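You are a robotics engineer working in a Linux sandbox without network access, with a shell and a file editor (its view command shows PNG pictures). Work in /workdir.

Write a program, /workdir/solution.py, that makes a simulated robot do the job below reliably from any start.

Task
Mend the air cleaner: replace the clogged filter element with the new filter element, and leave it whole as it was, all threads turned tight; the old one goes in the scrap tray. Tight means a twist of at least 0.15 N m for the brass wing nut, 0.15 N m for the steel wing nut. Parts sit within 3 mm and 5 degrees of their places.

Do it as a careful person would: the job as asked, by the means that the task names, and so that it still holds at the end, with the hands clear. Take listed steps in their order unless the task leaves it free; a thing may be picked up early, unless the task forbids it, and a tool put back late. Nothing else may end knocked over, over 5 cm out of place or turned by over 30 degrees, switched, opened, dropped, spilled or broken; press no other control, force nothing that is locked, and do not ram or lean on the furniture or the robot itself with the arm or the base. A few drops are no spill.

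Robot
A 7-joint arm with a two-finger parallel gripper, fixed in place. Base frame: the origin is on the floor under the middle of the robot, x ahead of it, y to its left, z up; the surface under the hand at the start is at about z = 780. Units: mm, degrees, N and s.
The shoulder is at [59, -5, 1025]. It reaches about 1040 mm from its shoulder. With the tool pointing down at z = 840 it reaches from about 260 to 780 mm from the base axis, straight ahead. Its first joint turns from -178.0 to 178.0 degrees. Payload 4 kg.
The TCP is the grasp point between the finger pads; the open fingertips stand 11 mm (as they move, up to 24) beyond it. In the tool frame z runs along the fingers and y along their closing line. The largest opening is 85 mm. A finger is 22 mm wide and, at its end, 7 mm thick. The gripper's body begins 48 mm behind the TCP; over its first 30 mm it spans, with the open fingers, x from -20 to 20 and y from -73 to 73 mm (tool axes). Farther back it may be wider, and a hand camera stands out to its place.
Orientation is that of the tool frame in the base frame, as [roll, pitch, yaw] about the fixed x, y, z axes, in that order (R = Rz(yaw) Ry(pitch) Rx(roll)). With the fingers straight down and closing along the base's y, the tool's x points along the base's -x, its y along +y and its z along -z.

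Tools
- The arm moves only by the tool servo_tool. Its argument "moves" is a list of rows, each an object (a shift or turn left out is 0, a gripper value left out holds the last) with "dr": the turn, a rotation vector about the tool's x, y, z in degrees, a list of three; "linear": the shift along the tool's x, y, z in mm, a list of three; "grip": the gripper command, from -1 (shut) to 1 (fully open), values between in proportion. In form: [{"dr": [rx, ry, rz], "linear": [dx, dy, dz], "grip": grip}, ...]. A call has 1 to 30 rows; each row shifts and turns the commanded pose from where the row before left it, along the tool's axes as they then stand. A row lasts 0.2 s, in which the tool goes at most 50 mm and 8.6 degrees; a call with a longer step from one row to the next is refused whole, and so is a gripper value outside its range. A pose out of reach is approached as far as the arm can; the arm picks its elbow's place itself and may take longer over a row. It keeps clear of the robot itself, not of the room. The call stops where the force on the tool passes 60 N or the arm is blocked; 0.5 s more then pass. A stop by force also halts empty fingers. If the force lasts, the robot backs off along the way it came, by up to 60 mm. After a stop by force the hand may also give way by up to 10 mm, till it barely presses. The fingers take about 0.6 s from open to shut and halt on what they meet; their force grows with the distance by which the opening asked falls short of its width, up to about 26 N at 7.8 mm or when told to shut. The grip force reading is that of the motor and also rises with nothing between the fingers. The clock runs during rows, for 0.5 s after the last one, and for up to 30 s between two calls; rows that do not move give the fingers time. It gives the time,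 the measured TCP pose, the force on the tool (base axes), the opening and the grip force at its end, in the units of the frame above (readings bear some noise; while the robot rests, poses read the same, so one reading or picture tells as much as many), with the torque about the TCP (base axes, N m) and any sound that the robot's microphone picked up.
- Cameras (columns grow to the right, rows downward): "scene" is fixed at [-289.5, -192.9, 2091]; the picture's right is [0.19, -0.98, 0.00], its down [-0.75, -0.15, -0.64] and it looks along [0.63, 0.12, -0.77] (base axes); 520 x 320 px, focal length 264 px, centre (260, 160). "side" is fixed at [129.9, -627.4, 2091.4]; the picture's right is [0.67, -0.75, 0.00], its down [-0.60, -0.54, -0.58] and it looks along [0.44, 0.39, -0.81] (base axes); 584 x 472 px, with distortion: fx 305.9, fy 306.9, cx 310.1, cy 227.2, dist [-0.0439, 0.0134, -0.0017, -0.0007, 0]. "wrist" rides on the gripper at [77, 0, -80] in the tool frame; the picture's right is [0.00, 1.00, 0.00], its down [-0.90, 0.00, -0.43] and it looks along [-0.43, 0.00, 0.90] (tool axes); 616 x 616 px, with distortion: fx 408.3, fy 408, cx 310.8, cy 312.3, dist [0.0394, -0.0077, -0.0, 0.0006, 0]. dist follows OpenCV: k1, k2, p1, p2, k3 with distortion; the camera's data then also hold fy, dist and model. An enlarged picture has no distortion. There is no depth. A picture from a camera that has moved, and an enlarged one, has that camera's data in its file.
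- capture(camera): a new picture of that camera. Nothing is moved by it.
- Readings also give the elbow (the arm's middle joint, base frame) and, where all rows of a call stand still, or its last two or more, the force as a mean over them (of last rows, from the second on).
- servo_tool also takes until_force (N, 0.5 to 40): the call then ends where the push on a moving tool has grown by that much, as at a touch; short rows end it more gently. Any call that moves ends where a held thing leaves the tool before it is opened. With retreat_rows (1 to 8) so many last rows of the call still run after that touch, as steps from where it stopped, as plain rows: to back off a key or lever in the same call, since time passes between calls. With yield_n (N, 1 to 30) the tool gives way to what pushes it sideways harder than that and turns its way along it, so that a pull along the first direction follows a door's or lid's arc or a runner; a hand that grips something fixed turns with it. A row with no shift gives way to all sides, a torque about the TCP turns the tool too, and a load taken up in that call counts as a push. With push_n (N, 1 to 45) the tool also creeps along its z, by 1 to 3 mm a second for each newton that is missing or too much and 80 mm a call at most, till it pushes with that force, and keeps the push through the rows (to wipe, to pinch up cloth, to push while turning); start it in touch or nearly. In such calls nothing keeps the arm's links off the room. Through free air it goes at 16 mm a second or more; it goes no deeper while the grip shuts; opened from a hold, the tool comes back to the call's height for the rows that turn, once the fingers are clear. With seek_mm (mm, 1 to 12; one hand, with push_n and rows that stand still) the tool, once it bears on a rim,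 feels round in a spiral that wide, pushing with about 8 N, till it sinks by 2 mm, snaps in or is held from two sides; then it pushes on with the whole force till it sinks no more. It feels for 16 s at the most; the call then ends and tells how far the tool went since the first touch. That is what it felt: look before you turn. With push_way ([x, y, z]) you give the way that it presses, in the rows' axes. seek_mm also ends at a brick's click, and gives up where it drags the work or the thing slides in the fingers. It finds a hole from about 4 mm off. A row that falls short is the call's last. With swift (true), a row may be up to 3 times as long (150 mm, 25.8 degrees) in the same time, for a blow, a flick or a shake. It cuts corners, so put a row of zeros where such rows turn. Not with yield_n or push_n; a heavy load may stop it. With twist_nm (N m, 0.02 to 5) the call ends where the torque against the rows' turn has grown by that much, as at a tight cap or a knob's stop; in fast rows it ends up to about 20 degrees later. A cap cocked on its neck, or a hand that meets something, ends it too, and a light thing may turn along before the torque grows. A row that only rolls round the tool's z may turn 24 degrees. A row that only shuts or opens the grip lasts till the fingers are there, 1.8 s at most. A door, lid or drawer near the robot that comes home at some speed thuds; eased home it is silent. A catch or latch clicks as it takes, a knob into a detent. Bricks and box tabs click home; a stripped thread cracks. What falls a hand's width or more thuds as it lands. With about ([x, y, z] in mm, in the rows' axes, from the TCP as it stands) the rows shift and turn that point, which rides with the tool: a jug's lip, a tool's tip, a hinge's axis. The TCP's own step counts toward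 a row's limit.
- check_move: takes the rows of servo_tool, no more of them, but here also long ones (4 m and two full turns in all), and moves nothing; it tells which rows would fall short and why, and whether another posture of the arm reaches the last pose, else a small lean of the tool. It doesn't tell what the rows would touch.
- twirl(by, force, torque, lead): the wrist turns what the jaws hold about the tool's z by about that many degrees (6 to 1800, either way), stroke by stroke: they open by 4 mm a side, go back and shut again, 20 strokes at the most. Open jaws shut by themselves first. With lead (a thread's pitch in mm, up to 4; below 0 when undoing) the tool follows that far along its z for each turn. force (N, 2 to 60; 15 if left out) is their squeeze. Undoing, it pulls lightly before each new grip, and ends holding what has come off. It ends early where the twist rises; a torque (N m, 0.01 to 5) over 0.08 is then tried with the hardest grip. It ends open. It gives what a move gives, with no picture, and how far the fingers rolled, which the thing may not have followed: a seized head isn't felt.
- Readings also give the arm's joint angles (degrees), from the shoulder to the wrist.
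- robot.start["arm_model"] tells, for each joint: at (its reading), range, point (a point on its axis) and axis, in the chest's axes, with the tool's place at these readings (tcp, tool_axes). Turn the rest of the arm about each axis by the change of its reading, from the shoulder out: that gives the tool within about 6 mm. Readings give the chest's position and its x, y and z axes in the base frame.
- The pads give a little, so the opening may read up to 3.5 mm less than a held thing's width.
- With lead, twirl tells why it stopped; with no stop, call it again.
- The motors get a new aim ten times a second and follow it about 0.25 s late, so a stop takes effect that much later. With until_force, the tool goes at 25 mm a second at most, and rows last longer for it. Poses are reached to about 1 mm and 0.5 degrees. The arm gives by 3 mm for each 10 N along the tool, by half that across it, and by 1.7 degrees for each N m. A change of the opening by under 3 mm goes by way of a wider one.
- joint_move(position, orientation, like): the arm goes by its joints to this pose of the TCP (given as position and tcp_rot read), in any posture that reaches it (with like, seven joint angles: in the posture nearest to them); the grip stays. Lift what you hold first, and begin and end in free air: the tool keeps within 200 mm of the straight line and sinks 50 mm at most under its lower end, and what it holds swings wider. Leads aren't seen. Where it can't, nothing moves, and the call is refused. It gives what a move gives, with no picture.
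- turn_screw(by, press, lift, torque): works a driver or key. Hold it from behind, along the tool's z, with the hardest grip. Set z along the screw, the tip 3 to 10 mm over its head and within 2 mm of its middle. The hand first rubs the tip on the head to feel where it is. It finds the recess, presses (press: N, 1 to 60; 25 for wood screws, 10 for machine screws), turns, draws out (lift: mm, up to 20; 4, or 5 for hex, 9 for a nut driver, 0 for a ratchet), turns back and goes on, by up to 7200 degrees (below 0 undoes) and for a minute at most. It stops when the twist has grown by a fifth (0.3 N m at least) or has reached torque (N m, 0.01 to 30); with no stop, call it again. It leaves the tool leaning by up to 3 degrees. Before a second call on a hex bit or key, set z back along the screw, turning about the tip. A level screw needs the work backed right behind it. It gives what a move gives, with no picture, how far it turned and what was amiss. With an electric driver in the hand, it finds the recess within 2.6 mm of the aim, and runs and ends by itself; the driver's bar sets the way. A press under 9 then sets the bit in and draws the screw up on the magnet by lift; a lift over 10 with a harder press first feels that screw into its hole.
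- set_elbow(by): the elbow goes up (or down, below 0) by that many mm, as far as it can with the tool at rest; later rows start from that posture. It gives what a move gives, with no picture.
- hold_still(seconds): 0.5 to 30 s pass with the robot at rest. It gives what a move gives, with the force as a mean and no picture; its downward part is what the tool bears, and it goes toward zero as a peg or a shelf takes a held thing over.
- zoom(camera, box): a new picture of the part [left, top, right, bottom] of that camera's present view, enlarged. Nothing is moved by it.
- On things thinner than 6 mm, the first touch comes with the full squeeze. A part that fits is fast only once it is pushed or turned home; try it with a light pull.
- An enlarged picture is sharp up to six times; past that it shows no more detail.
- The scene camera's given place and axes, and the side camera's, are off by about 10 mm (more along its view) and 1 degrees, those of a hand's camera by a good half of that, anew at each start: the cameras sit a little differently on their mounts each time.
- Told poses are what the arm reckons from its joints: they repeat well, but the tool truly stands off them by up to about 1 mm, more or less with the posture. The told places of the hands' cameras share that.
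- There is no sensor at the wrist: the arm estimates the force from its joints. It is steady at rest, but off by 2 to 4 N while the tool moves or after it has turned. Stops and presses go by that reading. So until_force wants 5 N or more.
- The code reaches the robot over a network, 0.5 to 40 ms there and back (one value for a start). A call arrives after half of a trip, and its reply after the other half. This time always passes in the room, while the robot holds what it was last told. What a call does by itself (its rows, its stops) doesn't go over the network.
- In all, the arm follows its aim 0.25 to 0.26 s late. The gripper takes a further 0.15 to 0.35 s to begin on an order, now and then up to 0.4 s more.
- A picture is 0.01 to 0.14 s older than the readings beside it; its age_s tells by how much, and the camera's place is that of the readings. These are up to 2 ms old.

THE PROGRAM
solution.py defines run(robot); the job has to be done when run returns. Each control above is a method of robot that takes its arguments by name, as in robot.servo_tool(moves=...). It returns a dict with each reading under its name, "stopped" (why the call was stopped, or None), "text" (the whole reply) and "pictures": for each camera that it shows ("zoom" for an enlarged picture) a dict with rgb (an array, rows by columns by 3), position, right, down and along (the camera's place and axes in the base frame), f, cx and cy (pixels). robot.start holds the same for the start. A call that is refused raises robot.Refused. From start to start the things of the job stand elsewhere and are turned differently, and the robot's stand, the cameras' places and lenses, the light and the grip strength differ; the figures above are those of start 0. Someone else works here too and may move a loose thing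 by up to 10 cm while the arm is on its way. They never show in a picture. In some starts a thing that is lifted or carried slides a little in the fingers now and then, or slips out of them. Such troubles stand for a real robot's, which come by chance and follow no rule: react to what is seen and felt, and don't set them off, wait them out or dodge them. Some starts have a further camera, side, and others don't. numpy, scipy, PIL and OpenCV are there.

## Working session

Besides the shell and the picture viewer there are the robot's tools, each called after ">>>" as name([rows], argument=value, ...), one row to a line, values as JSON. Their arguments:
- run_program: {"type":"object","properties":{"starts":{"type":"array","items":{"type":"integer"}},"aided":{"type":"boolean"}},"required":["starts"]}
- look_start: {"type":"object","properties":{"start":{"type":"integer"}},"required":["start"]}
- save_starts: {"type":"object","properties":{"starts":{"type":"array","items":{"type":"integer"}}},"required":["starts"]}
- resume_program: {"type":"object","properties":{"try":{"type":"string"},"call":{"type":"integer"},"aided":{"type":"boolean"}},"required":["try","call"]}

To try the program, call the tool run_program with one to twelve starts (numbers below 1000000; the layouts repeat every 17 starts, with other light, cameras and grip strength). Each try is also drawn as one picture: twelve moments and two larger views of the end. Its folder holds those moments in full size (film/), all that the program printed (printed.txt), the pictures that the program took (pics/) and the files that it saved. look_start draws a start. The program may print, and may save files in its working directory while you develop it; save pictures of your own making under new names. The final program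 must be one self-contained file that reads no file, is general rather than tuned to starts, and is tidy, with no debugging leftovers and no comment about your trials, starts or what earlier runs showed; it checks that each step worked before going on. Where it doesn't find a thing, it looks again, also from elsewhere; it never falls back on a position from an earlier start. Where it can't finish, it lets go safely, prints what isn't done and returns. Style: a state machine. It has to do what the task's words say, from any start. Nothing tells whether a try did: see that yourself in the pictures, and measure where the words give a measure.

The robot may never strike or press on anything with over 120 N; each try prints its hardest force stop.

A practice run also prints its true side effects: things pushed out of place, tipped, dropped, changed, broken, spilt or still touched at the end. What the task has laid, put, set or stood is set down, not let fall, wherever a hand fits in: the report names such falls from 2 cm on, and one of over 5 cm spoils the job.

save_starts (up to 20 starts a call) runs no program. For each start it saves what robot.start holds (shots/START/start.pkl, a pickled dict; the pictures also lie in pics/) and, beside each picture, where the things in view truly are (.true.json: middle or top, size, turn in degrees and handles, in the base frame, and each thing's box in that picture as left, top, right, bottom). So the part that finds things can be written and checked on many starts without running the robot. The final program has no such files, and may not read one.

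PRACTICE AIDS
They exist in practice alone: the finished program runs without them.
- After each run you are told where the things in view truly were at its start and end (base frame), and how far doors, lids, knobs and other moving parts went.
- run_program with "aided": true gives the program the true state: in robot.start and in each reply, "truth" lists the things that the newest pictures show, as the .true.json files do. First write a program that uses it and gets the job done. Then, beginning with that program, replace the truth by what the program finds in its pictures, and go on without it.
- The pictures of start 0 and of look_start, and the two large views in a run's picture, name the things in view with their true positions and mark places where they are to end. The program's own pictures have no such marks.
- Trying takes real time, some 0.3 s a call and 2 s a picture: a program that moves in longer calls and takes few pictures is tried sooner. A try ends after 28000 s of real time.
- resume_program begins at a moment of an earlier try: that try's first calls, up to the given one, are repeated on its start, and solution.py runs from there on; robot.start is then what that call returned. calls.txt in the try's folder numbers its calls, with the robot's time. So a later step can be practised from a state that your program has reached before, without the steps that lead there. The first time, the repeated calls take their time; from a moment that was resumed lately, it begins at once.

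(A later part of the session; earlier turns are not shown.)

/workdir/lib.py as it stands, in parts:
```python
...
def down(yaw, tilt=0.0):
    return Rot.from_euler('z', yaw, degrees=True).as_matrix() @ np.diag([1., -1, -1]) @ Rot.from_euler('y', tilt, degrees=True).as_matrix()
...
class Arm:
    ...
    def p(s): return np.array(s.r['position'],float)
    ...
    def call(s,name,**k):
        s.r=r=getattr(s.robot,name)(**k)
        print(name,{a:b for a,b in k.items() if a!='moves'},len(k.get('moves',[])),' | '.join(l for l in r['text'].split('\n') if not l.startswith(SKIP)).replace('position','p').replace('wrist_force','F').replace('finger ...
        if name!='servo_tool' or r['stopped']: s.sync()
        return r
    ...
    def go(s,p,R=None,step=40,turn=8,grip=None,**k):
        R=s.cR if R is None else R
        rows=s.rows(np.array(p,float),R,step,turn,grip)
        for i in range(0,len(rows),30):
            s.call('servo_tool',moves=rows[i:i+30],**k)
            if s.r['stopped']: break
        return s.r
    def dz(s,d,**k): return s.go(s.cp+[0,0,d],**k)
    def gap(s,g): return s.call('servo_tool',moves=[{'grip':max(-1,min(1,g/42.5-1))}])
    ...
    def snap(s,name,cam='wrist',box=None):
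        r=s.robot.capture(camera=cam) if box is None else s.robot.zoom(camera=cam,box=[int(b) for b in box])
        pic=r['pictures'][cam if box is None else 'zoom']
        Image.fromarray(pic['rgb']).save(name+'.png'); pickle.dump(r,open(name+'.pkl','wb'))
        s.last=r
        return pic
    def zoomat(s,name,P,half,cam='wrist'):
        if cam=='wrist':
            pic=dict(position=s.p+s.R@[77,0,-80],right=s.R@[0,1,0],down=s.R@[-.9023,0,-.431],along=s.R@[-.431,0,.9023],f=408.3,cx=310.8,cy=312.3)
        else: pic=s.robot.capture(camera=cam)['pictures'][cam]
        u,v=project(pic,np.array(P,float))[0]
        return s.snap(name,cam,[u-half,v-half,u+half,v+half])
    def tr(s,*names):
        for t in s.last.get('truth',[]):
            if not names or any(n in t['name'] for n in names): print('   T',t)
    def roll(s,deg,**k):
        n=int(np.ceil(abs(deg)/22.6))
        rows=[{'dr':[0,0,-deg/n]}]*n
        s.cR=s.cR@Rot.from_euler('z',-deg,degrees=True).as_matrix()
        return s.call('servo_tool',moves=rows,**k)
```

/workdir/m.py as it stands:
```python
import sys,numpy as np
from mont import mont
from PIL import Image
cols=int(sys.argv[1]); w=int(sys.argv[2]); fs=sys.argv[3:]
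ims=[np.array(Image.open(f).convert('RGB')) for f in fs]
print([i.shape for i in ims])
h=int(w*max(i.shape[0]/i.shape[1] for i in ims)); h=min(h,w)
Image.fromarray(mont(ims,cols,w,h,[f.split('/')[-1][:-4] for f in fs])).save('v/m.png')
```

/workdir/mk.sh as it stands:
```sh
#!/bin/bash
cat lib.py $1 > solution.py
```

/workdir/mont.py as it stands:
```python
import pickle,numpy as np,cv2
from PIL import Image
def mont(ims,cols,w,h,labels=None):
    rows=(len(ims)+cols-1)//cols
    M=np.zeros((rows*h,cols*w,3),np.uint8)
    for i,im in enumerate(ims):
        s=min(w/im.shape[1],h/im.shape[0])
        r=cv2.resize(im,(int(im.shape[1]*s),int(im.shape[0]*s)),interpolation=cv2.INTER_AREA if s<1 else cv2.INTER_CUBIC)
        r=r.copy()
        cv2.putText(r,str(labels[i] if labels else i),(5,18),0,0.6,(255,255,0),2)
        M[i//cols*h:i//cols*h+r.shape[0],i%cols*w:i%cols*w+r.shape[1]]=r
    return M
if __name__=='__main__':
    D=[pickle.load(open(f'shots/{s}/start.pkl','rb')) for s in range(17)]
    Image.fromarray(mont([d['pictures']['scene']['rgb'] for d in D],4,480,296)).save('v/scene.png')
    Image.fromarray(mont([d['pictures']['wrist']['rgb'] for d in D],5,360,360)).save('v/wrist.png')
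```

View /workdir/v/m.png

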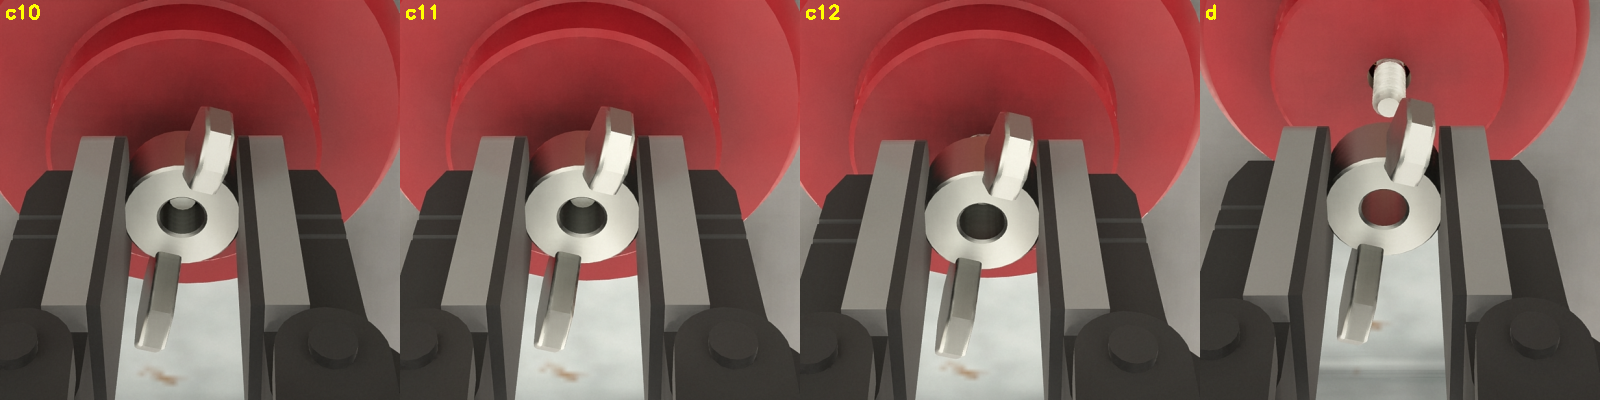

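```bash
cd /workdir; sed -i "s/.replace('position','p')/.replace('joint angles','q').replace('tcp_rot','r').replace('moment','M').replace('position','p')/" lib.py; cat >> lib.py <<'E'
C=np.array([353.7,-353.5,0]); U=np.array([1,1,0])/2**.5; V=np.array([1,-1,0])/2**.5
def B(u,v,z): return C+u*U+v*V+[0,0,z]
E
cat > e1.py <<'E'
def run(robot):
    a=Arm(robot)
    a.dz(40)
    a.roll(-180); a.roll(-90)
    a.go(B(-110,-125,1030),down(135))
    a.go(B(-110,-125,812))
    a.dz(-12,step=2,until_force=6)
    a.gap(40)
    a.zoomat('a',B(-110,-125,790),100); a.tr('nut')
    a.go(B(-110,-125,1030),grip=1)
    a.go(B(0,0,1030))
    a.go(B(0,0,940))
    a.gap(0)
    a.zoomat('b',B(0,0,930),150); a.tr('cover')
    a.dz(20,step=5)
    a.dz(110,step=20)
    a.snap('c'); a.tr('cover')
    a.go(B(130,-125,1070))
    a.go(B(130,-125,892))
    a.dz(-15,step=2,until_force=6)
    a.gap(85)
    a.snap('d'); a.tr('cover')
    a.go(B(130,-125,1030))
    a.go(B(0,0,1000))
    a.snap('e'); a.tr()
    a.zoomat('f',B(0,0,905),110)
    a.go(B(0,-80,1000),down(135,-35))
    a.snap('g')
    a.zoomat('h',B(0,0,885),140)
E
./mk.sh e1.py
```

```text
(no output)
```

>>> resume_program(try="runs/006_start0", call=105, aided=true)

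```text
start 0: the program ran to its end; ended at 195 s after 28 calls; force stops 0; side effects: none; picture: runs/007_start0/film.png
truly, at the start (base frame, mm): new filter element middle [504.0, -196.0, 807.0], turned -98.0 degrees; red cover middle [354.0, -353.0, 885.0], turned -135.0 degrees; steel wing nut middle [354.0, -353.0, 942.0], turned -135.0 degrees; air scrap top [212.0, -481.0, 784.0], turned -135.0 degrees; pot of mint middle [585.0, 14.0, 871.0], turned -129.0 degrees; air cleaner housing middle [354.0, -353.0, 861.0], turned -135.0 degrees
truly, at the end (base frame, mm): new filter element middle [504.0, -196.0, 807.0], turned -98.0 degrees; foam sleeve middle [353.0, -354.0, 864.0], turned -135.0 degrees; white retaining plate middle [353.0, -353.0, 897.0], turned -135.0 degrees; red cover middle [358.0, -175.0, 827.0], turned -135.0 degrees; brass wing nut middle [354.0, -353.0, 913.0], turned -135.0 degrees; steel wing nut middle [189.0, -343.0, 790.0], turned 120.0 degrees; clogged filter element middle [353.0, -353.0, 865.0], turned -135.0 degrees; air scrap top [212.0, -481.0, 784.0], turned -135.0 degrees; air cleaner housing middle [354.0, -353.0, 861.0], turned -135.0 degrees; scrap tray middle [212.0, -481.0, 795.0], turned -135.0 degrees; clay plant pot middle [615.0, -474.0, 850.0], turned -135.0 degrees; clay plant pot middle [453.0, -636.0, 850.0], turned -135.0 degrees; pot of mint middle [585.0, 14.0, 871.0], turned -129.0 degrees
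.8] | F: [-2.9, 0.8, -2.0] | mean force: [-3.09, 0.74, -2.41] | M: [-0.09, -0.18, 0.17] | gap: 85.1 | force: 0.0 | q: [24.5, 47.1, 90.4, 120.9, -51.5, 69.8, -135.7]
   T {'name': 'red cover', 'centre': [358.0, -175.0, 827.0], 'size': [86.0, 86.0, 94.0], 'yaw': -135.0, 'tilt': 0, 'foot_top_z': [780.0, 874.0]}
servo_tool {} 4 p: [357.6, -172.3, 1030.0] | r: [179.9, 0.3, 134.8] | F: [-1.6, 0.1, -2.5] | M: [0.0, -0.06, 0.0] | gap: 85.1 | force: 0.1 | q: [33.8, 37.5, 106.2, 104.7, -36.1, 87.8, -147.3]
servo_tool {} 5 p: [354.4, -352.4, 1000.3] | r: [179.8, 0.1, 134.9] | F: [-3.4, 0.1, -0.9] | M: [-0.2, -0.36, 0.09] | gap: 85.1 | force: 0.0 | q: [-5.6, 42.1, 83.1, 88.3, -42.0, 86.7, -135.8]
   T {'name': 'new filter element', 'centre': [504.0, -196.0, 807.0], 'size': [46.0, 46.0, 55.0], 'yaw': -98.0, 'tilt': 0, 'foot_top_z': [780.0, 835.0]}
   T {'name': 'foam sleeve', 'centre': [353.0, -354.0, 864.0], 'size': [58.0, 58.0, 52.0], 'yaw': -135.0, 'tilt': 0, 'foot_top_z': [838.0, 890.0]}
   T {'name': 'white retaining plate', 'centre': [353.0, -353.0, 897.0], 'size': [57.0, 57.0, 9.0], 'yaw': -135.0, 'tilt': 0, 'foot_top_z': [893.0, 902.0]}
   T {'name': 'red cover', 'centre': [358.0, -175.0, 827.0], 'size': [86.0, 86.0, 94.0], 'yaw': -135.0, 'tilt': 0, 'foot_top_z': [780.0, 874.0]}
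   T {'name': 'brass wing nut', 'centre': [354.0, -353.0, 913.0], 'size': [34.0, 18.0, 20.0], 'yaw': -135.0, 'tilt': 0, 'foot_top_z': [903.0, 923.0]}
   T {'name': 'steel wing nut', 'centre': [189.0, -343.0, 790.0], 'size': [40.0, 18.0, 20.0], 'yaw': 120.0, 'tilt': 0, 'foot_top_z': [780.0, 800.0]}
   T {'name': 'air scrap', 'top': [212.0, -481.0, 784.0], 'size': [109.0, 109.0], 'yaw': -135.0}
   T {'name': 'air cleaner housing', 'centre': [354.0, -353.0, 861.0], 'size': [150.0, 120.0, 163.0], 'yaw': -135.0, 'tilt': 0, 'foot_top_z': [780.0, 943.0]}
   T {'name': 'scrap tray', 'centre': [212.0, -481.0, 795.0], 'size': [115.0, 115.0, 30.0], 'yaw': -135.0, 'tilt': 0, 'foot_top_z': [780.0, 810.0]}
   T {'name': 'clay plant pot', 'centre': [615.0, -474.0, 850.0], 'size': [155.0, 155.0, 140.0], 'yaw': -135.0, 'tilt': 0, 'foot_top_z': [780.0, 920.0]}
   T {'name': 'clay plant pot', 'centre': [453.0, -636.0, 850.0], 'size': [155.0, 155.0, 140.0], 'yaw': -135.0, 'tilt': 0, 'foot_top_z': [780.0, 920.0]}
servo_tool {} 5 p: [297.5, -296.3, 1000.9] | r: [-179.9, 35.1, 135.1] | F: [-3.4, 0.9, -1.4] | M: [-0.21, -0.47, 0.36] | gap: 85.1 | force: 0.1 | q: [43.7, 21.9, 125.6, 134.9, -60.4, 42.8, -104.6]
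```

```bash
cd /workdir; R=runs/007_start0; head -22 $R/printed.txt | cut -c1-220;  python3 m.py 4 480 $R/?.png
```

```text
servo_tool {} 1 p: [353.4, -354.3, 1027.1] | r: [179.9, 0.1, 45.0] | F: [7.8, -6.4, 2.0] | M: [0.69, 0.84, 0.36] | gap: 17.1 | force: 25.9 | q: [-91.0, 49.1, -89.1, 81.4, 49.5, 94.8, 53.1]
servo_tool {} 8 p: [353.8, -353.8, 1026.9] | r: [-179.9, -0.1, -135.1] | F: [2.2, -3.3, -0.1] | M: [0.32, 0.1, 0.35] | gap: 17.1 | force: 26.0 | q: [-17.5, 26.8, 51.6, 84.3, -21.1, 79.0, -65.0]
servo_tool {} 4 p: [353.5, -354.2, 1026.3] | r: [179.8, 0.1, 135.2] | F: [-2.3, 0.7, 0.5] | M: [0.1, -0.13, -0.03] | gap: 17.1 | force: 25.9 | q: [-5.8, 42.4, 86.6, 84.7, -42.5, 91.7, -135.1]
servo_tool {} 5 p: [188.4, -343.8, 1030.7] | r: [179.9, 0.1, 135.2] | F: [-2.9, 1.3, -1.1] | M: [-0.14, -0.13, -0.04] | gap: 17.1 | force: 25.6 | q: [-8.6, 30.5, 93.6, 100.8, -30.8, 82.5, -117.5]
servo_tool {} 6 p: [188.5, -342.7, 812.2] | r: [179.9, 0.0, 135.2] | F: [-2.7, -0.3, -0.3] | M: [0.17, -0.25, -0.03] | gap: 17.1 | force: 25.9 | q: [-24.9, 46.8, 69.1, 121.6, -56.8, 54.7, -97.5]
servo_tool {'until_force': 6} 6 p: [188.6, -343.7, 806.9] | r: [179.9, 0.0, 135.2] | F: [-0.4, 2.1, -0.9] | M: [-0.26, -0.03, -0.07] | gap: 17.1 | force: 25.7 | q: [-25.4, 47.4, 68.3, 121.7, -57.7, 54.1, -96.9] | stopped
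servo_tool {} 1 p: [188.6, -343.7, 806.9] | r: [179.9, 0.0, 135.2] | F: [-0.1, 2.0, -0.8] | mean force: [-0.28, 2.02, -0.75] | M: [-0.25, -0.05, -0.06] | gap: 39.5 | force: 0.1 | q: [-25.4, 47.4, 68.4, 121.7, -57.7, 54.1
   T {'name': 'steel wing nut', 'centre': [189.0, -343.0, 790.0], 'size': [40.0, 18.0, 20.0], 'yaw': 120.0, 'tilt': 0, 'foot_top_z': [780.0, 800.0]}
servo_tool {} 6 p: [187.3, -342.8, 1030.6] | r: [179.8, 0.0, 134.8] | F: [0.1, 1.1, -2.7] | M: [-0.13, 0.15, -0.06] | gap: 85.1 | force: 0.2 | q: [-8.6, 30.1, 93.5, 101.0, -30.4, 82.4, -118.1]
servo_tool {} 5 p: [353.2, -354.3, 1031.0] | r: [179.7, -0.1, 134.8] | F: [-0.3, 1.7, -1.8] | M: [-0.12, 0.1, -0.12] | gap: 85.1 | force: 0.1 | q: [-6.3, 41.2, 84.9, 83.9, -41.1, 91.6, -136.7]
servo_tool {} 3 p: [352.1, -354.1, 940.5] | r: [179.7, -0.1, 134.8] | F: [0.9, 1.1, -0.5] | M: [-0.15, 0.1, -0.07] | gap: 85.1 | force: 0.1 | q: [-6.7, 47.0, 81.1, 94.7, -47.2, 80.6, -131.2]
servo_tool {} 1 p: [352.6, -354.3, 941.8] | r: [179.8, 0.1, 134.9] | F: [-1.1, 1.1, 2.0] | mean force: [-0.23, 1.75, 1.76] | M: [-0.23, -0.09, 0.03] | gap: 45.9 | force: 24.8 | q: [-6.5, 46.8, 81.3, 94.7, -47.2, 80.5, -1
   T {'name': 'red cover', 'centre': [353.0, -354.0, 885.0], 'size': [86.0, 86.0, 94.0], 'yaw': -135.0, 'tilt': 0, 'foot_top_z': [838.0, 932.0]}
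servo_tool {} 4 p: [352.7, -353.8, 960.7] | r: [179.9, 0.1, 134.9] | F: [-0.1, 0.8, -1.2] | M: [-0.18, 0.05, -0.09] | gap: 45.9 | force: 25.5 | q: [-6.1, 45.5, 82.3, 92.8, -45.6, 82.6, -132.5]
servo_tool {} 6 p: [353.7, -354.2, 1070.2] | r: [179.8, 0.1, 134.9] | F: [0.0, 2.2, -3.2] | M: [-0.23, 0.1, -0.11] | gap: 45.9 | force: 25.4 | q: [-6.6, 39.4, 86.5, 78.3, -39.8, 96.9, -138.6]
   T {'name': 'red cover', 'centre': [354.0, -354.0, 1013.0], 'size': [86.0, 86.0, 94.0], 'yaw': -135.0, 'tilt': 0, 'foot_top_z': [966.0, 1060.0]}
servo_tool {} 5 p: [357.3, -173.8, 1069.6] | r: [179.8, 0.0, 134.9] | F: [1.2, 0.3, -1.6] | M: [0.21, 0.25, -0.02] | gap: 45.9 | force: 25.6 | q: [33.9, 36.0, 108.8, 98.5, -34.0, 93.9, -148.8]
servo_tool {} 5 p: [356.5, -173.4, 891.3] | r: [179.8, 0.1, 134.8] | F: [1.2, 0.7, -0.2] | M: [0.02, 0.08, -0.11] | gap: 45.9 | force: 25.2 | q: [25.2, 46.4, 91.6, 120.5, -50.4, 70.6, -136.3]
servo_tool {'until_force': 6} 8 p: [357.5, -174.2, 883.6] | r: [179.8, 0.1, 134.8] | F: [-3.9, 1.0, -3.2] | M: [-0.09, -0.34, 0.21] | gap: 45.9 | force: 25.3 | q: [24.4, 47.1, 90.3, 120.9, -51.5, 69.8, -135.7] | stopped 
servo_tool {} 1 p: [357.5, -174.2, 883.6] | r: [179.9, 0.1, 134.8] | F: [-2.9, 0.8, -2.0] | mean force: [-3.09, 0.74, -2.41] | M: [-0.09, -0.18, 0.17] | gap: 85.1 | force: 0.0 | q: [24.5, 47.1, 90.4, 120.9, -51.5, 69.8, 
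   T {'name': 'red cover', 'centre': [358.0, -175.0, 827.0], 'size': [86.0, 86.0, 94.0], 'yaw': -135.0, 'tilt': 0, 'foot_top_z': [780.0, 874.0]}
servo_tool {} 4 p: [357.6, -172.3, 1030.0] | r: [179.9, 0.3, 134.8] | F: [-1.6, 0.1, -2.5] | M: [0.0, -0.06, 0.0] | gap: 85.1 | force: 0.1 | q: [33.8, 37.5, 106.2, 104.7, -36.1, 87.8, -147.3]
[(616, 616, 3), (616, 616, 3), (616, 616, 3), (616, 616, 3), (616, 616, 3), (616, 616, 3), (616, 616, 3), (616, 616, 3)]
```

View /workdir/v/m.png

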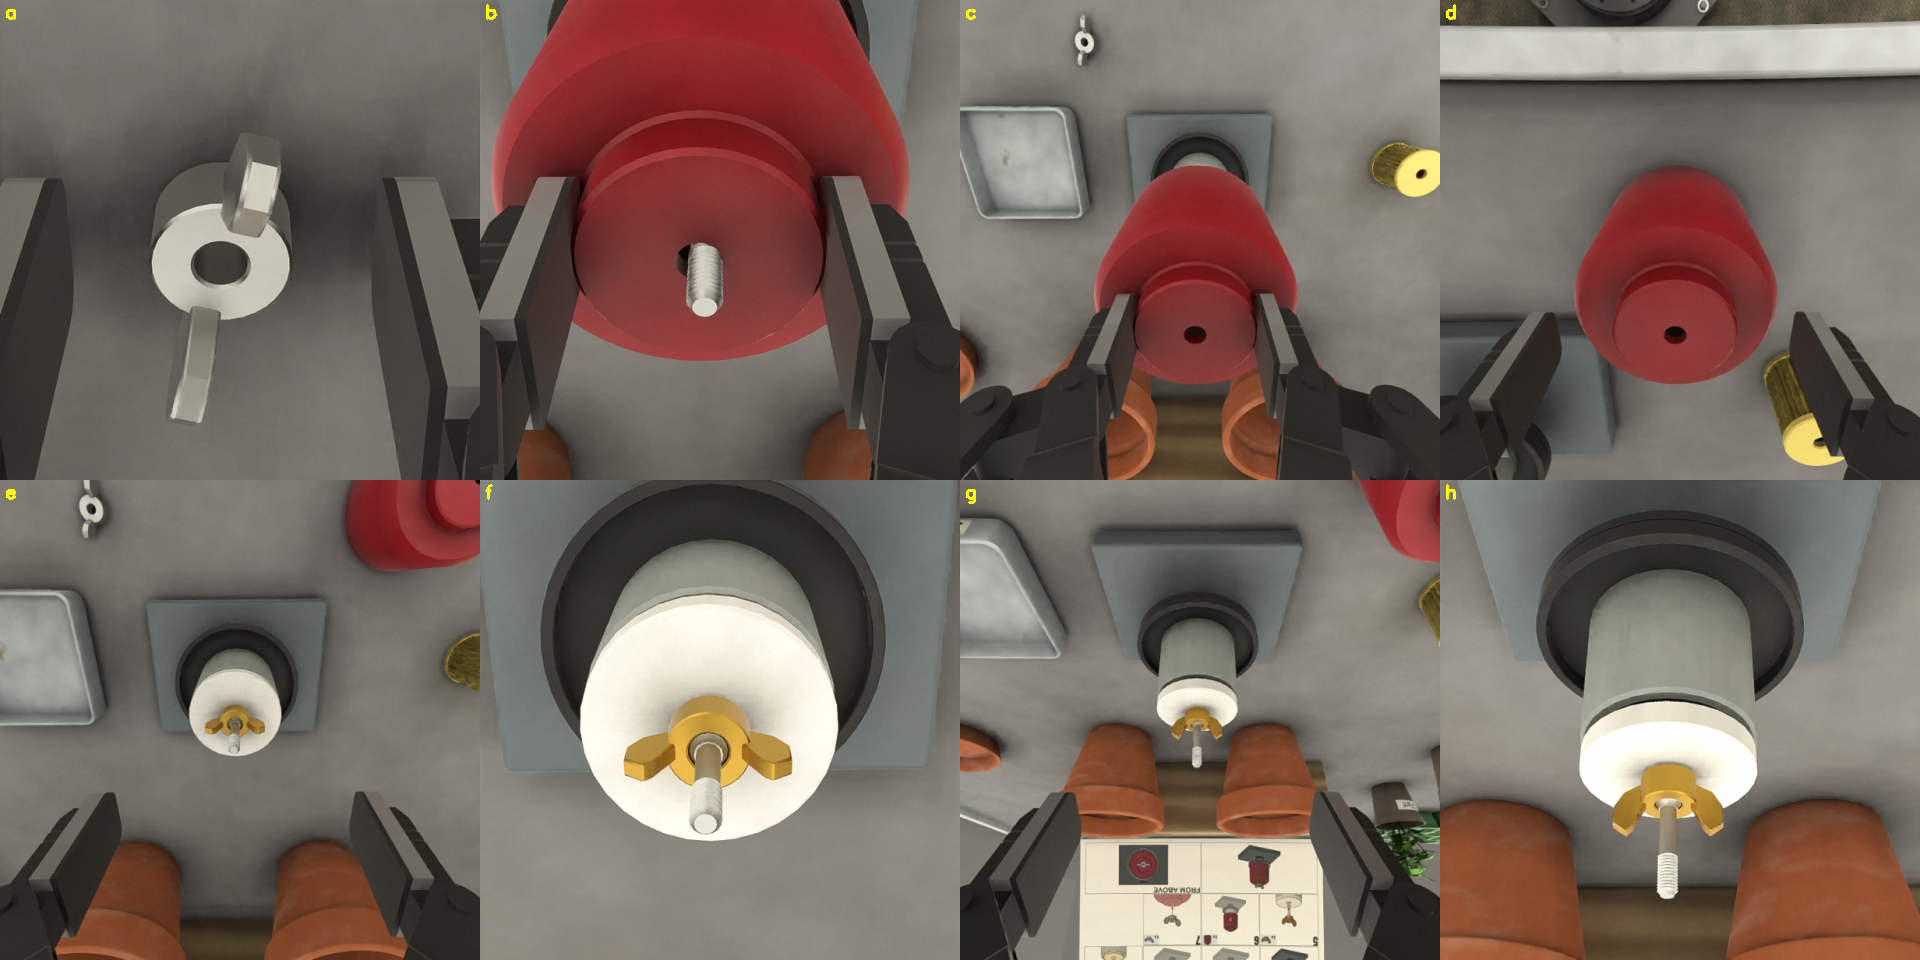

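```bash
cd /workdir; cat > e1.py <<'E'
def place(a,u,v,zc,name,g=85):
    a.go(B(u,v,a.cp[2]))
    a.go(B(u,v,zc+10))
    a.go(B(u,v,zc-2),step=4)
    a.gap(g)
    a.dz(60)
    a.zoomat(name,B(u,v,790),90)
    a.go(B(u,v,1030))
def run(robot):
    a=Arm(robot)
    a.go(B(0,0,1020),down(135))
    a.go(B(0,0,1020),down(225))
    a.gap(48)
    z=928
    a.go(B(0,0,z))
    for i in range(24):
        a.gap(0)
        a.dz(1)
        a.roll(180)
        z0=a.p[2]
        a.dz(3)
        if a.p[2]-z0>1.8: break
        z+=0.6
        a.go(B(0,0,z))
        a.gap(48)
        a.roll(-180)
    print('strokes',i+1)
    a.zoomat('a',a.p+[0,0,-15],100); a.tr('brass')
    a.dz(50,step=10)
    a.zoomat('b',a.p+[0,0,-15],150); a.tr('brass')
    a.dz(40)
    a.roll(-180); a.roll(-90)
    place(a,-170,-125,805,'c',48); a.tr('brass')
    a.go(B(0,0,1030),grip=1)
    a.go(B(0,0,912.5))
    a.gap(0)
    a.zoomat('d',B(0,0,900),170); a.tr('plate')
    a.dz(70,step=10)
    a.zoomat('e',a.p+[0,0,-15],200); a.tr('plate')
    a.dz(30)
    place(a,-40,-125,912.5-113,'f'); a.tr('plate')
    a.go(B(0,0,1000),grip=1)
    a.zoomat('g',B(0,0,890),100)
    a.go(B(0,0,897))
    a.gap(0)
    a.dz(125,step=10)
    a.zoomat('h',a.p+[0,0,-15],230); a.tr('sleeve','clog')
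    place(a,-100,125,897-58,'i'); a.tr('sleeve')
    a.go(B(0,0,1000),grip=1)
    a.zoomat('j',B(0,0,890),100)
    a.go(B(0,0,899))
    a.gap(0)
    a.dz(125,step=10)
    a.zoomat('k',a.p+[0,0,-15],230); a.tr('clog')
    place(a,-191,-10,899-54,'l',62); a.tr('clog')
    a.go(B(0,0,1000),grip=1)
    a.snap('m')
    a.go(B(0,-80,1000),down(135,-35))
    a.zoomat('n',B(0,0,885),140); a.tr()
    a.go(B(0,0,1030),down(135))
E
./mk.sh e1.py
```

```text
(no output)
```

>>> resume_program(try="runs/007_start0", call=133, aided=true)

```text
start 0: the program crashed; ended at 382 s after 125 calls; force stops 0; side effects: air foam is still touched; picture: runs/008_start0/film.png
truly, at the start (base frame, mm): new filter element middle [504.0, -196.0, 807.0], turned -98.0 degrees; red cover middle [354.0, -353.0, 885.0], turned -135.0 degrees; steel wing nut middle [354.0, -353.0, 942.0], turned -135.0 degrees; air scrap top [212.0, -481.0, 784.0], turned -135.0 degrees; pot of mint middle [585.0, 14.0, 871.0], turned -129.0 degrees; air cleaner housing middle [354.0, -353.0, 861.0], turned -135.0 degrees
truly, at the end (base frame, mm): new filter element middle [504.0, -196.0, 807.0], turned -98.0 degrees; foam sleeve middle [354.0, -353.0, 989.0], turned -135.0 degrees; white retaining plate middle [236.0, -293.0, 784.0], turned -141.0 degrees; red cover middle [357.0, -174.0, 827.0], turned -135.0 degrees; brass wing nut middle [145.0, -386.0, 790.0], turned 119.0 degrees; steel wing nut middle [188.0, -342.0, 790.0], turned 120.0 degrees; clogged filter element middle [353.0, -353.0, 865.0], turned -135.0 degrees; air scrap top [212.0, -481.0, 784.0], turned -135.0 degrees; air cleaner housing middle [353.0, -353.0, 861.0], turned -135.0 degrees; scrap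 tray middle [212.0, -481.0, 795.0], turned -135.0 degrees; clay plant pot middle [615.0, -474.0, 850.0], turned -135.0 degrees; clay plant pot middle [453.0, -636.0, 850.0], turned -135.0 degrees
 [0.66, -0.7, 0.92] | M: [0.04, -0.09, -0.03] | gap: 85.1 | force: 0.1 | q: [-14.7, 45.4, 66.7, 126.4, -58.7, 49.9, -105.1]
servo_tool {} 2 p: [236.8, -293.0, 857.9] | r: [180.0, 0.0, 135.1] | F: [2.3, -0.1, 0.8] | M: [-0.02, 0.31, -0.07] | gap: 85.1 | force: 0.0 | q: [-8.5, 39.4, 75.5, 123.2, -47.7, 56.2, -113.4]
servo_tool {} 5 p: [237.6, -293.7, 1030.1] | r: [-179.9, 0.1, 135.1] | F: [-0.1, -1.6, 0.5] | M: [0.16, -0.11, -0.08] | gap: 85.1 | force: 0.0 | q: [8.2, 27.2, 97.2, 104.7, -27.5, 80.1, -130.0]
   T {'name': 'white retaining plate', 'centre': [236.0, -293.0, 784.0], 'size': [57.0, 57.0, 9.0], 'yaw': -141.0, 'tilt': 0, 'foot_top_z': [780.0, 789.0]}
servo_tool {} 4 p: [354.3, -352.8, 999.1] | r: [-179.9, -0.4, 135.1] | F: [-0.1, -1.2, -0.5] | M: [0.02, -0.05, -0.16] | gap: 85.1 | force: 0.1 | q: [-6.3, 40.8, 80.2, 87.9, -40.0, 85.4, -137.5]
servo_tool {} 3 p: [353.0, -353.2, 897.0] | r: [180.0, -0.1, 135.1] | F: [1.3, -0.9, -1.1] | M: [-0.06, 0.0, -0.03] | gap: 85.1 | force: 0.1 | q: [-8.2, 47.8, 74.8, 98.5, -48.4, 73.1, -130.6]
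servo_tool {} 1 p: [353.1, -353.1, 897.4] | r: [180.0, 0.0, 135.1] | F: [1.2, -0.9, 0.2] | mean force: [1.13, -0.94, 0.07] | M: [-0.21, 0.04, 0.0] | gap: 58.5 | force: 25.3 | q: [-8.1, 47.8, 74.9, 98.6, -48.3, 73.1, -130.6]
servo_tool {} 13 p: [354.0, -353.2, 1022.1] | r: [180.0, 0.0, 135.1] | F: [0.6, -1.8, -0.3] | M: [0.23, -0.02, -0.08] | gap: 58.5 | force: 25.5 | q: [-6.3, 39.2, 80.9, 85.3, -38.7, 87.9, -138.6]
Traceback (most recent call last):
  File "solution.py", line 124, in run
    a.zoomat('h',a.p+[0,0,-15],230); a.tr('sleeve','clog')
    ~~~~~~~~^^^^^^^^^^^^^^^^^^^^^^^
  File "solution.py", line 67, in zoomat
    return s.snap(name,cam,[u-half,v-half,u+half,v+half])
           ~~~~~~^^^^^^^^^^^^^^^^^^^^^^^^^^^^^^^^^^^^^^^^
  File "solution.py", line 57, in snap
    r=s.robot.capture(camera=cam) if box is None else s.robot.zoom(camera=cam,box=[int(b) for b in box])
                                                      ~~~~~~~~~~~~^^^^^^^^^^^^^^^^^^^^^^^^^^^^^^^^^^^^^^
Refused: 640 is not a number from 0 to 616
```

```bash
cd /workdir; R=runs/008_start0; tail -3 $R/calls.txt; grep -n -E "strokes|   T" $R/printed.txt | cut -c1-200; grep -B8 strokes $R/printed.txt | cut -c1-170
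python3 - <<'E'
s=open('lib.py').read()
s=s.replace("        return s.snap(name,cam,[u-half","        u=min(max(u,half),616-half); v=min(max(v,half),616-half)\n        return s.snap(name,cam,[u-half")
open('lib.py','w').write(s)
s=open('e1.py').read()
i=s.index("    a.go(B(0,0,1020),down(135))"); j=s.index("    a.zoomat('h'")
open('e1.py','w').write(s[:i]+s[j:])
E
./mk.sh e1.py; cat e1.py
```

```text
255 376.9 s servo_tool
256 378.6 s servo_tool
257 381.9 s servo_tool
93:strokes 13
94:   T {'name': 'brass wing nut', 'centre': [353.0, -353.0, 924.0], 'size': [34.0, 18.0, 20.0], 'yaw': 29.0, 'tilt': 1, 'foot_top_z': [914.0, 935.0]}
96:   T {'name': 'brass wing nut', 'centre': [354.0, -353.0, 975.0], 'size': [34.0, 18.0, 20.0], 'yaw': 29.0, 'tilt': 1, 'foot_top_z': [965.0, 985.0]}
106:   T {'name': 'brass wing nut', 'centre': [145.0, -386.0, 790.0], 'size': [34.0, 18.0, 20.0], 'yaw': 119.0, 'tilt': 0, 'foot_top_z': [780.0, 800.0]}
110:   T {'name': 'white retaining plate', 'centre': [353.0, -353.0, 897.0], 'size': [57.0, 57.0, 9.0], 'yaw': -135.0, 'tilt': 0, 'foot_top_z': [893.0, 902.0]}
112:   T {'name': 'white retaining plate', 'centre': [353.0, -352.0, 968.0], 'size': [57.0, 57.0, 9.0], 'yaw': -135.0, 'tilt': 0, 'foot_top_z': [963.0, 972.0]}
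120:   T {'name': 'white retaining plate', 'centre': [236.0, -293.0, 784.0], 'size': [57.0, 57.0, 9.0], 'yaw': -141.0, 'tilt': 0, 'foot_top_z': [780.0, 789.0]}
servo_tool {} 1 p: [353.4, -353.7, 935.2] | r: [-179.9, 0.1, 45.1] | F: [12.7, -10.3, -2.8] | M: [0.68, 0.76, 0.32] | gap: 17.6 | force: 26.0 | q: [-91.2, 53.5, -82.2, 91
servo_tool {} 1 p: [353.4, -353.6, 935.2] | r: [-180.0, 0.1, 45.0] | F: [11.6, -10.3, 3.8] | M: [0.55, 0.86, 0.37] | gap: 17.6 | force: 26.2 | q: [-91.2, 53.4, -82.1, 92.
servo_tool {} 1 p: [353.2, -352.9, 935.3] | r: [-180.0, 0.1, 45.0] | F: [11.1, -8.1, 4.4] | mean force: [10.75, -9.43, 3.6] | M: [0.7, 0.83, 0.4] | gap: 47.6 | force: 0.1
servo_tool {} 8 p: [353.5, -353.0, 935.4] | r: [179.9, -0.1, -135.3] | F: [7.8, -5.0, 3.2] | M: [0.35, 0.77, 0.04] | gap: 47.6 | force: 0.1 | q: [-15.1, 34.3, 55.8, 94.9,
servo_tool {} 1 p: [354.1, -353.5, 934.7] | r: [179.9, -0.3, -134.9] | F: [5.9, -6.5, 1.6] | mean force: [6.27, -5.4, 1.95] | M: [0.39, 0.19, 0.2] | gap: 17.6 | force: 25
servo_tool {} 1 p: [354.1, -353.5, 934.7] | r: [180.0, -0.4, -134.9] | F: [6.3, -8.1, 1.4] | M: [0.39, 0.23, 0.24] | gap: 17.6 | force: 25.5 | q: [-15.1, 34.3, 55.6, 94.9
servo_tool {} 8 p: [353.6, -353.6, 936.5] | r: [179.7, 0.1, 45.1] | F: [8.2, -4.9, 3.7] | M: [0.44, 0.76, 0.46] | gap: 17.6 | force: 25.8 | q: [-91.4, 53.5, -82.6, 92.1, 
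servo_tool {} 1 p: [353.1, -353.6, 939.1] | r: [179.7, 0.1, 45.0] | F: [8.4, -7.9, 4.5] | M: [0.88, 0.78, 0.46] | gap: 17.6 | force: 25.9 | q: [-91.5, 53.2, -82.6, 91.9, 
strokes 13
def place(a,u,v,zc,name,g=85):
    a.go(B(u,v,a.cp[2]))
    a.go(B(u,v,zc+10))
    a.go(B(u,v,zc-2),step=4)
    a.gap(g)
    a.dz(60)
    a.zoomat(name,B(u,v,790),90)
    a.go(B(u,v,1030))
def run(robot):
    a=Arm(robot)
    a.zoomat('h',a.p+[0,0,-15],230); a.tr('sleeve','clog')
    place(a,-100,125,897-58,'i'); a.tr('sleeve')
    a.go(B(0,0,1000),grip=1)
    a.zoomat('j',B(0,0,890),100)
    a.go(B(0,0,899))
    a.gap(0)
    a.dz(125,step=10)
    a.zoomat('k',a.p+[0,0,-15],230); a.tr('clog')
    place(a,-191,-10,899-54,'l',62); a.tr('clog')
    a.go(B(0,0,1000),grip=1)
    a.snap('m')
    a.go(B(0,-80,1000),down(135,-35))
    a.zoomat('n',B(0,0,885),140); a.tr()
    a.go(B(0,0,1030),down(135))
```

>>> resume_program(try="runs/008_start0", call=257, aided=true)

```text
start 0: the program ran to its end; ended at 415 s after 26 calls; force stops 0; side effects: none; picture: runs/009_start0/film.png
truly, at the start (base frame, mm): new filter element middle [504.0, -196.0, 807.0], turned -98.0 degrees; red cover middle [354.0, -353.0, 885.0], turned -135.0 degrees; steel wing nut middle [354.0, -353.0, 942.0], turned -135.0 degrees; air scrap top [212.0, -481.0, 784.0], turned -135.0 degrees; pot of mint middle [585.0, 14.0, 871.0], turned -129.0 degrees; air cleaner housing middle [354.0, -353.0, 861.0], turned -135.0 degrees
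truly, at the end (base frame, mm): new filter element middle [504.0, -196.0, 807.0], turned -98.0 degrees; foam sleeve middle [372.0, -514.0, 806.0], turned -135.0 degrees; white retaining plate middle [236.0, -293.0, 784.0], turned -135.0 degrees; red cover middle [357.0, -174.0, 827.0], turned -135.0 degrees; brass wing nut middle [145.0, -386.0, 790.0], turned 119.0 degrees; steel wing nut middle [188.0, -342.0, 790.0], turned 120.0 degrees; clogged filter element middle [211.0, -481.0, 811.0], turned -129.0 degrees; air scrap top [212.0, -481.0, 784.0], turned -135.0 degrees; air cleaner housing middle [353.0, -353.0, 861.0], turned -135.0 degrees; scrap tray middle [212.0, -481.0, 795.0], turned -135.0 degrees; clay plant pot middle [615.0, -474.0, 850.0], turned -135.0 degrees; clay plant pot middle [453.0, -636.0, 850.0], turned -135.0 degrees
839.0]}
servo_tool {} 5 p: [354.2, -354.0, 998.3] | r: [-179.7, 0.0, 134.9] | F: [1.7, -1.3, 0.6] | M: [0.24, 0.1, -0.07] | gap: 84.8 | force: 0.0 | q: [-6.1, 40.9, 80.5, 88.2, -40.2, 84.9, -137.4]
servo_tool {} 5 p: [297.8, -297.8, 998.8] | r: [-180.0, 35.2, 135.1] | F: [2.0, -0.2, 0.0] | M: [0.01, 0.01, -0.27] | gap: 84.8 | force: 0.0 | q: [46.5, 19.2, 125.9, 135.0, -59.2, 39.3, -105.9]
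   T {'name': 'new filter element', 'centre': [504.0, -196.0, 807.0], 'size': [46.0, 46.0, 55.0], 'yaw': -98.0, 'tilt': 0, 'foot_top_z': [780.0, 835.0]}
   T {'name': 'foam sleeve', 'centre': [372.0, -514.0, 806.0], 'size': [58.0, 58.0, 52.0], 'yaw': -135.0, 'tilt': 0, 'foot_top_z': [780.0, 832.0]}
   T {'name': 'white retaining plate', 'centre': [236.0, -293.0, 784.0], 'size': [57.0, 57.0, 9.0], 'yaw': -135.0, 'tilt': 0, 'foot_top_z': [780.0, 789.0]}
   T {'name': 'red cover', 'centre': [357.0, -174.0, 827.0], 'size': [86.0, 86.0, 94.0], 'yaw': -135.0, 'tilt': 0, 'foot_top_z': [780.0, 874.0]}
   T {'name': 'brass wing nut', 'centre': [145.0, -386.0, 790.0], 'size': [34.0, 18.0, 20.0], 'yaw': 119.0, 'tilt': 0, 'foot_top_z': [780.0, 800.0]}
   T {'name': 'steel wing nut', 'centre': [188.0, -342.0, 790.0], 'size': [40.0, 18.0, 20.0], 'yaw': 120.0, 'tilt': 0, 'foot_top_z': [780.0, 800.0]}
   T {'name': 'clogged filter element', 'centre': [211.0, -481.0, 811.0], 'size': [46.0, 46.0, 55.0], 'yaw': -129.0, 'tilt': 0, 'foot_top_z': [784.0, 839.0]}
   T {'name': 'air scrap', 'top': [212.0, -481.0, 784.0], 'size': [109.0, 109.0], 'yaw': -135.0}
   T {'name': 'air cleaner housing', 'centre': [353.0, -353.0, 861.0], 'size': [150.0, 120.0, 163.0], 'yaw': -135.0, 'tilt': 0, 'foot_top_z': [780.0, 943.0]}
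   T {'name': 'scrap tray', 'centre': [212.0, -481.0, 795.0], 'size': [115.0, 115.0, 30.0], 'yaw': -135.0, 'tilt': 0, 'foot_top_z': [780.0, 810.0]}
   T {'name': 'clay plant pot', 'centre': [615.0, -474.0, 850.0], 'size': [155.0, 155.0, 140.0], 'yaw': -135.0, 'tilt': 0, 'foot_top_z': [780.0, 920.0]}
   T {'name': 'clay plant pot', 'centre': [453.0, -636.0, 850.0], 'size': [155.0, 155.0, 140.0], 'yaw': -135.0, 'tilt': 0, 'foot_top_z': [780.0, 920.0]}
   T {'name': 'pot of mint', 'centre': [585.0, 14.0, 871.0], 'size': [110.0, 108.0, 182.0], 'yaw': -129.0, 'tilt': 0, 'foot_top_z': [780.0, 962.0]}
servo_tool {} 5 p: [354.0, -354.0, 1029.1] | r: [-179.7, 0.3, 134.7] | F: [1.0, -0.1, -0.2] | M: [-0.04, 0.04, -0.07] | gap: 84.8 | force: 0.1 | q: [-6.2, 38.1, 80.2, 84.6, -37.5, 87.8, -140.1]
```

```bash
cd /workdir; A=runs/008_start0; R=runs/009_start0; python3 m.py 5 390 $A/{a,b,c,d,e,f,g}.png $R/{h,i,j,k,l,m,n}.png; tail -2 $R/calls.txt
```

```text
[(616, 616, 3), (616, 616, 3), (616, 616, 3), (616, 616, 3), (616, 616, 3), (616, 616, 3), (616, 616, 3), (616, 616, 3), (616, 616, 3), (616, 616, 3), (616, 616, 3), (616, 616, 3), (616, 616, 3), (616, 616, 3)]
282 412.1 s zoom
283 414.6 s servo_tool
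```

View /workdir/v/m.png

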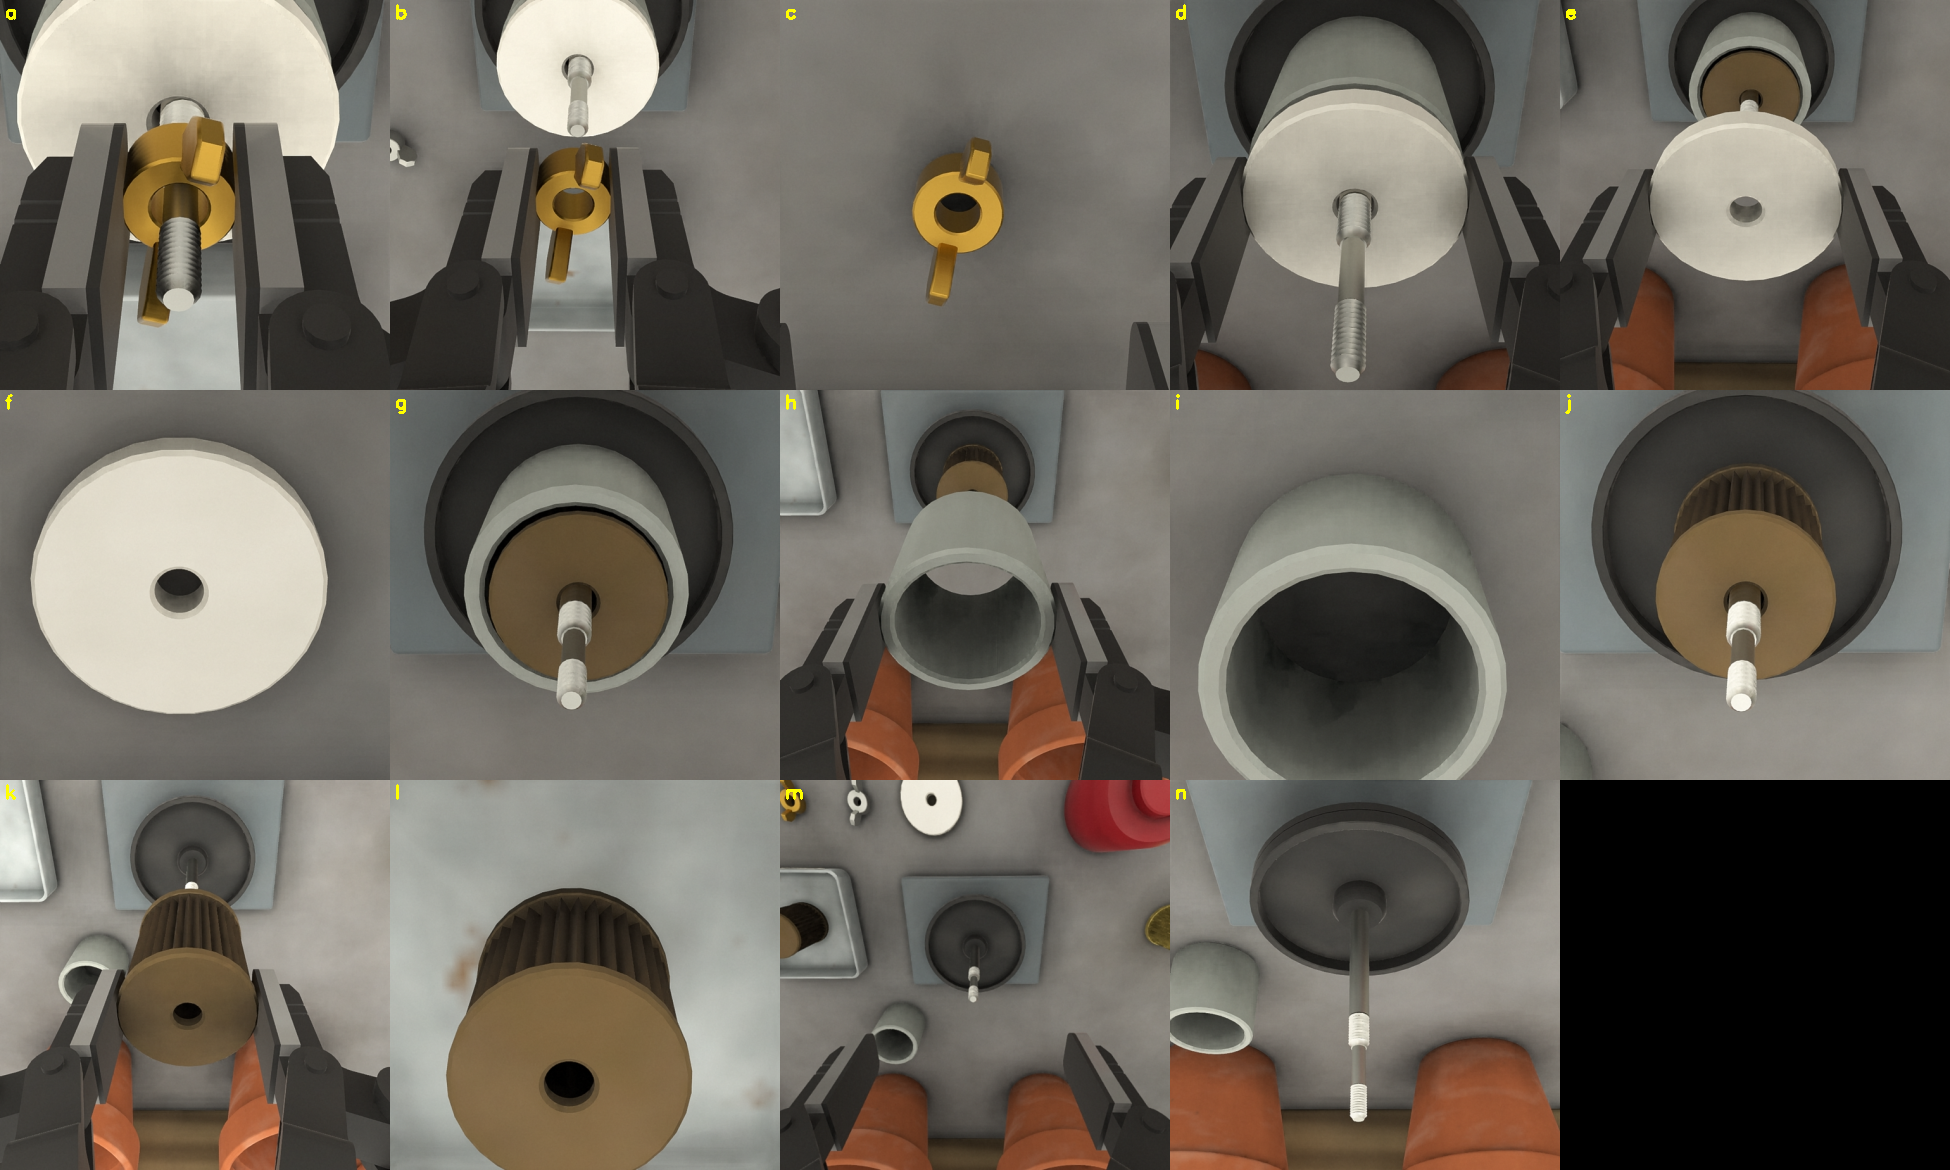

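```bash
cd /workdir; cat > e1.py <<'E'
def pick(a,xy,z,g=85):
    a.go([*xy,1030],grip=g/42.5-1)
    a.go([*xy,z+30]); a.go([*xy,z],step=10)
    a.gap(0)
    a.go([*xy,1030])
    a.go(B(0,0,1030))
def ins(a,z0,z1,g=85):
    a.go(B(0,0,z0)); 
    a.go(B(0,0,z1-2),step=5)
    if g: a.gap(g); a.go(B(0,0,1030))
def run(robot):
    a=Arm(robot)
    pick(a,(504,-196),841); ins(a,1012,899); a.snap('a'); a.tr('new')
    pick(a,(372,-514),839); ins(a,1012,897); a.snap('b'); a.tr('sleeve')
    pick(a,(236,-293),800.5); ins(a,970,913.5); a.snap('c'); a.tr('plate')
    a.go([145,-386,1030],down(119))
    pick(a,(145,-386),805,48); a.go(B(0,0,1030),down(200)); a.go(B(0,0,1030),down(315))
    a.go(B(0,0,975))
    a.zoomat('d',a.p+[0,0,-15],100); a.tr('brass')
    a.go(B(0,0,945),step=3)
    a.go(B(0,0,932),step=2)
    a.zoomat('e',a.p+[0,0,-15],100); a.tr('brass')
    z=a.p[2]
    for i in range(5):
        a.roll(-180,twist_nm=0.5)
        a.zoomat('f%d'%i,a.p+[0,0,-15],100); a.tr('brass')
        z0=a.p[2]; a.dz(4); a.go(B(0,0,z0))
        a.gap(48); a.roll(180); a.gap(0); a.dz(-1)
E
./mk.sh e1.py
```

```text
(no output)
```

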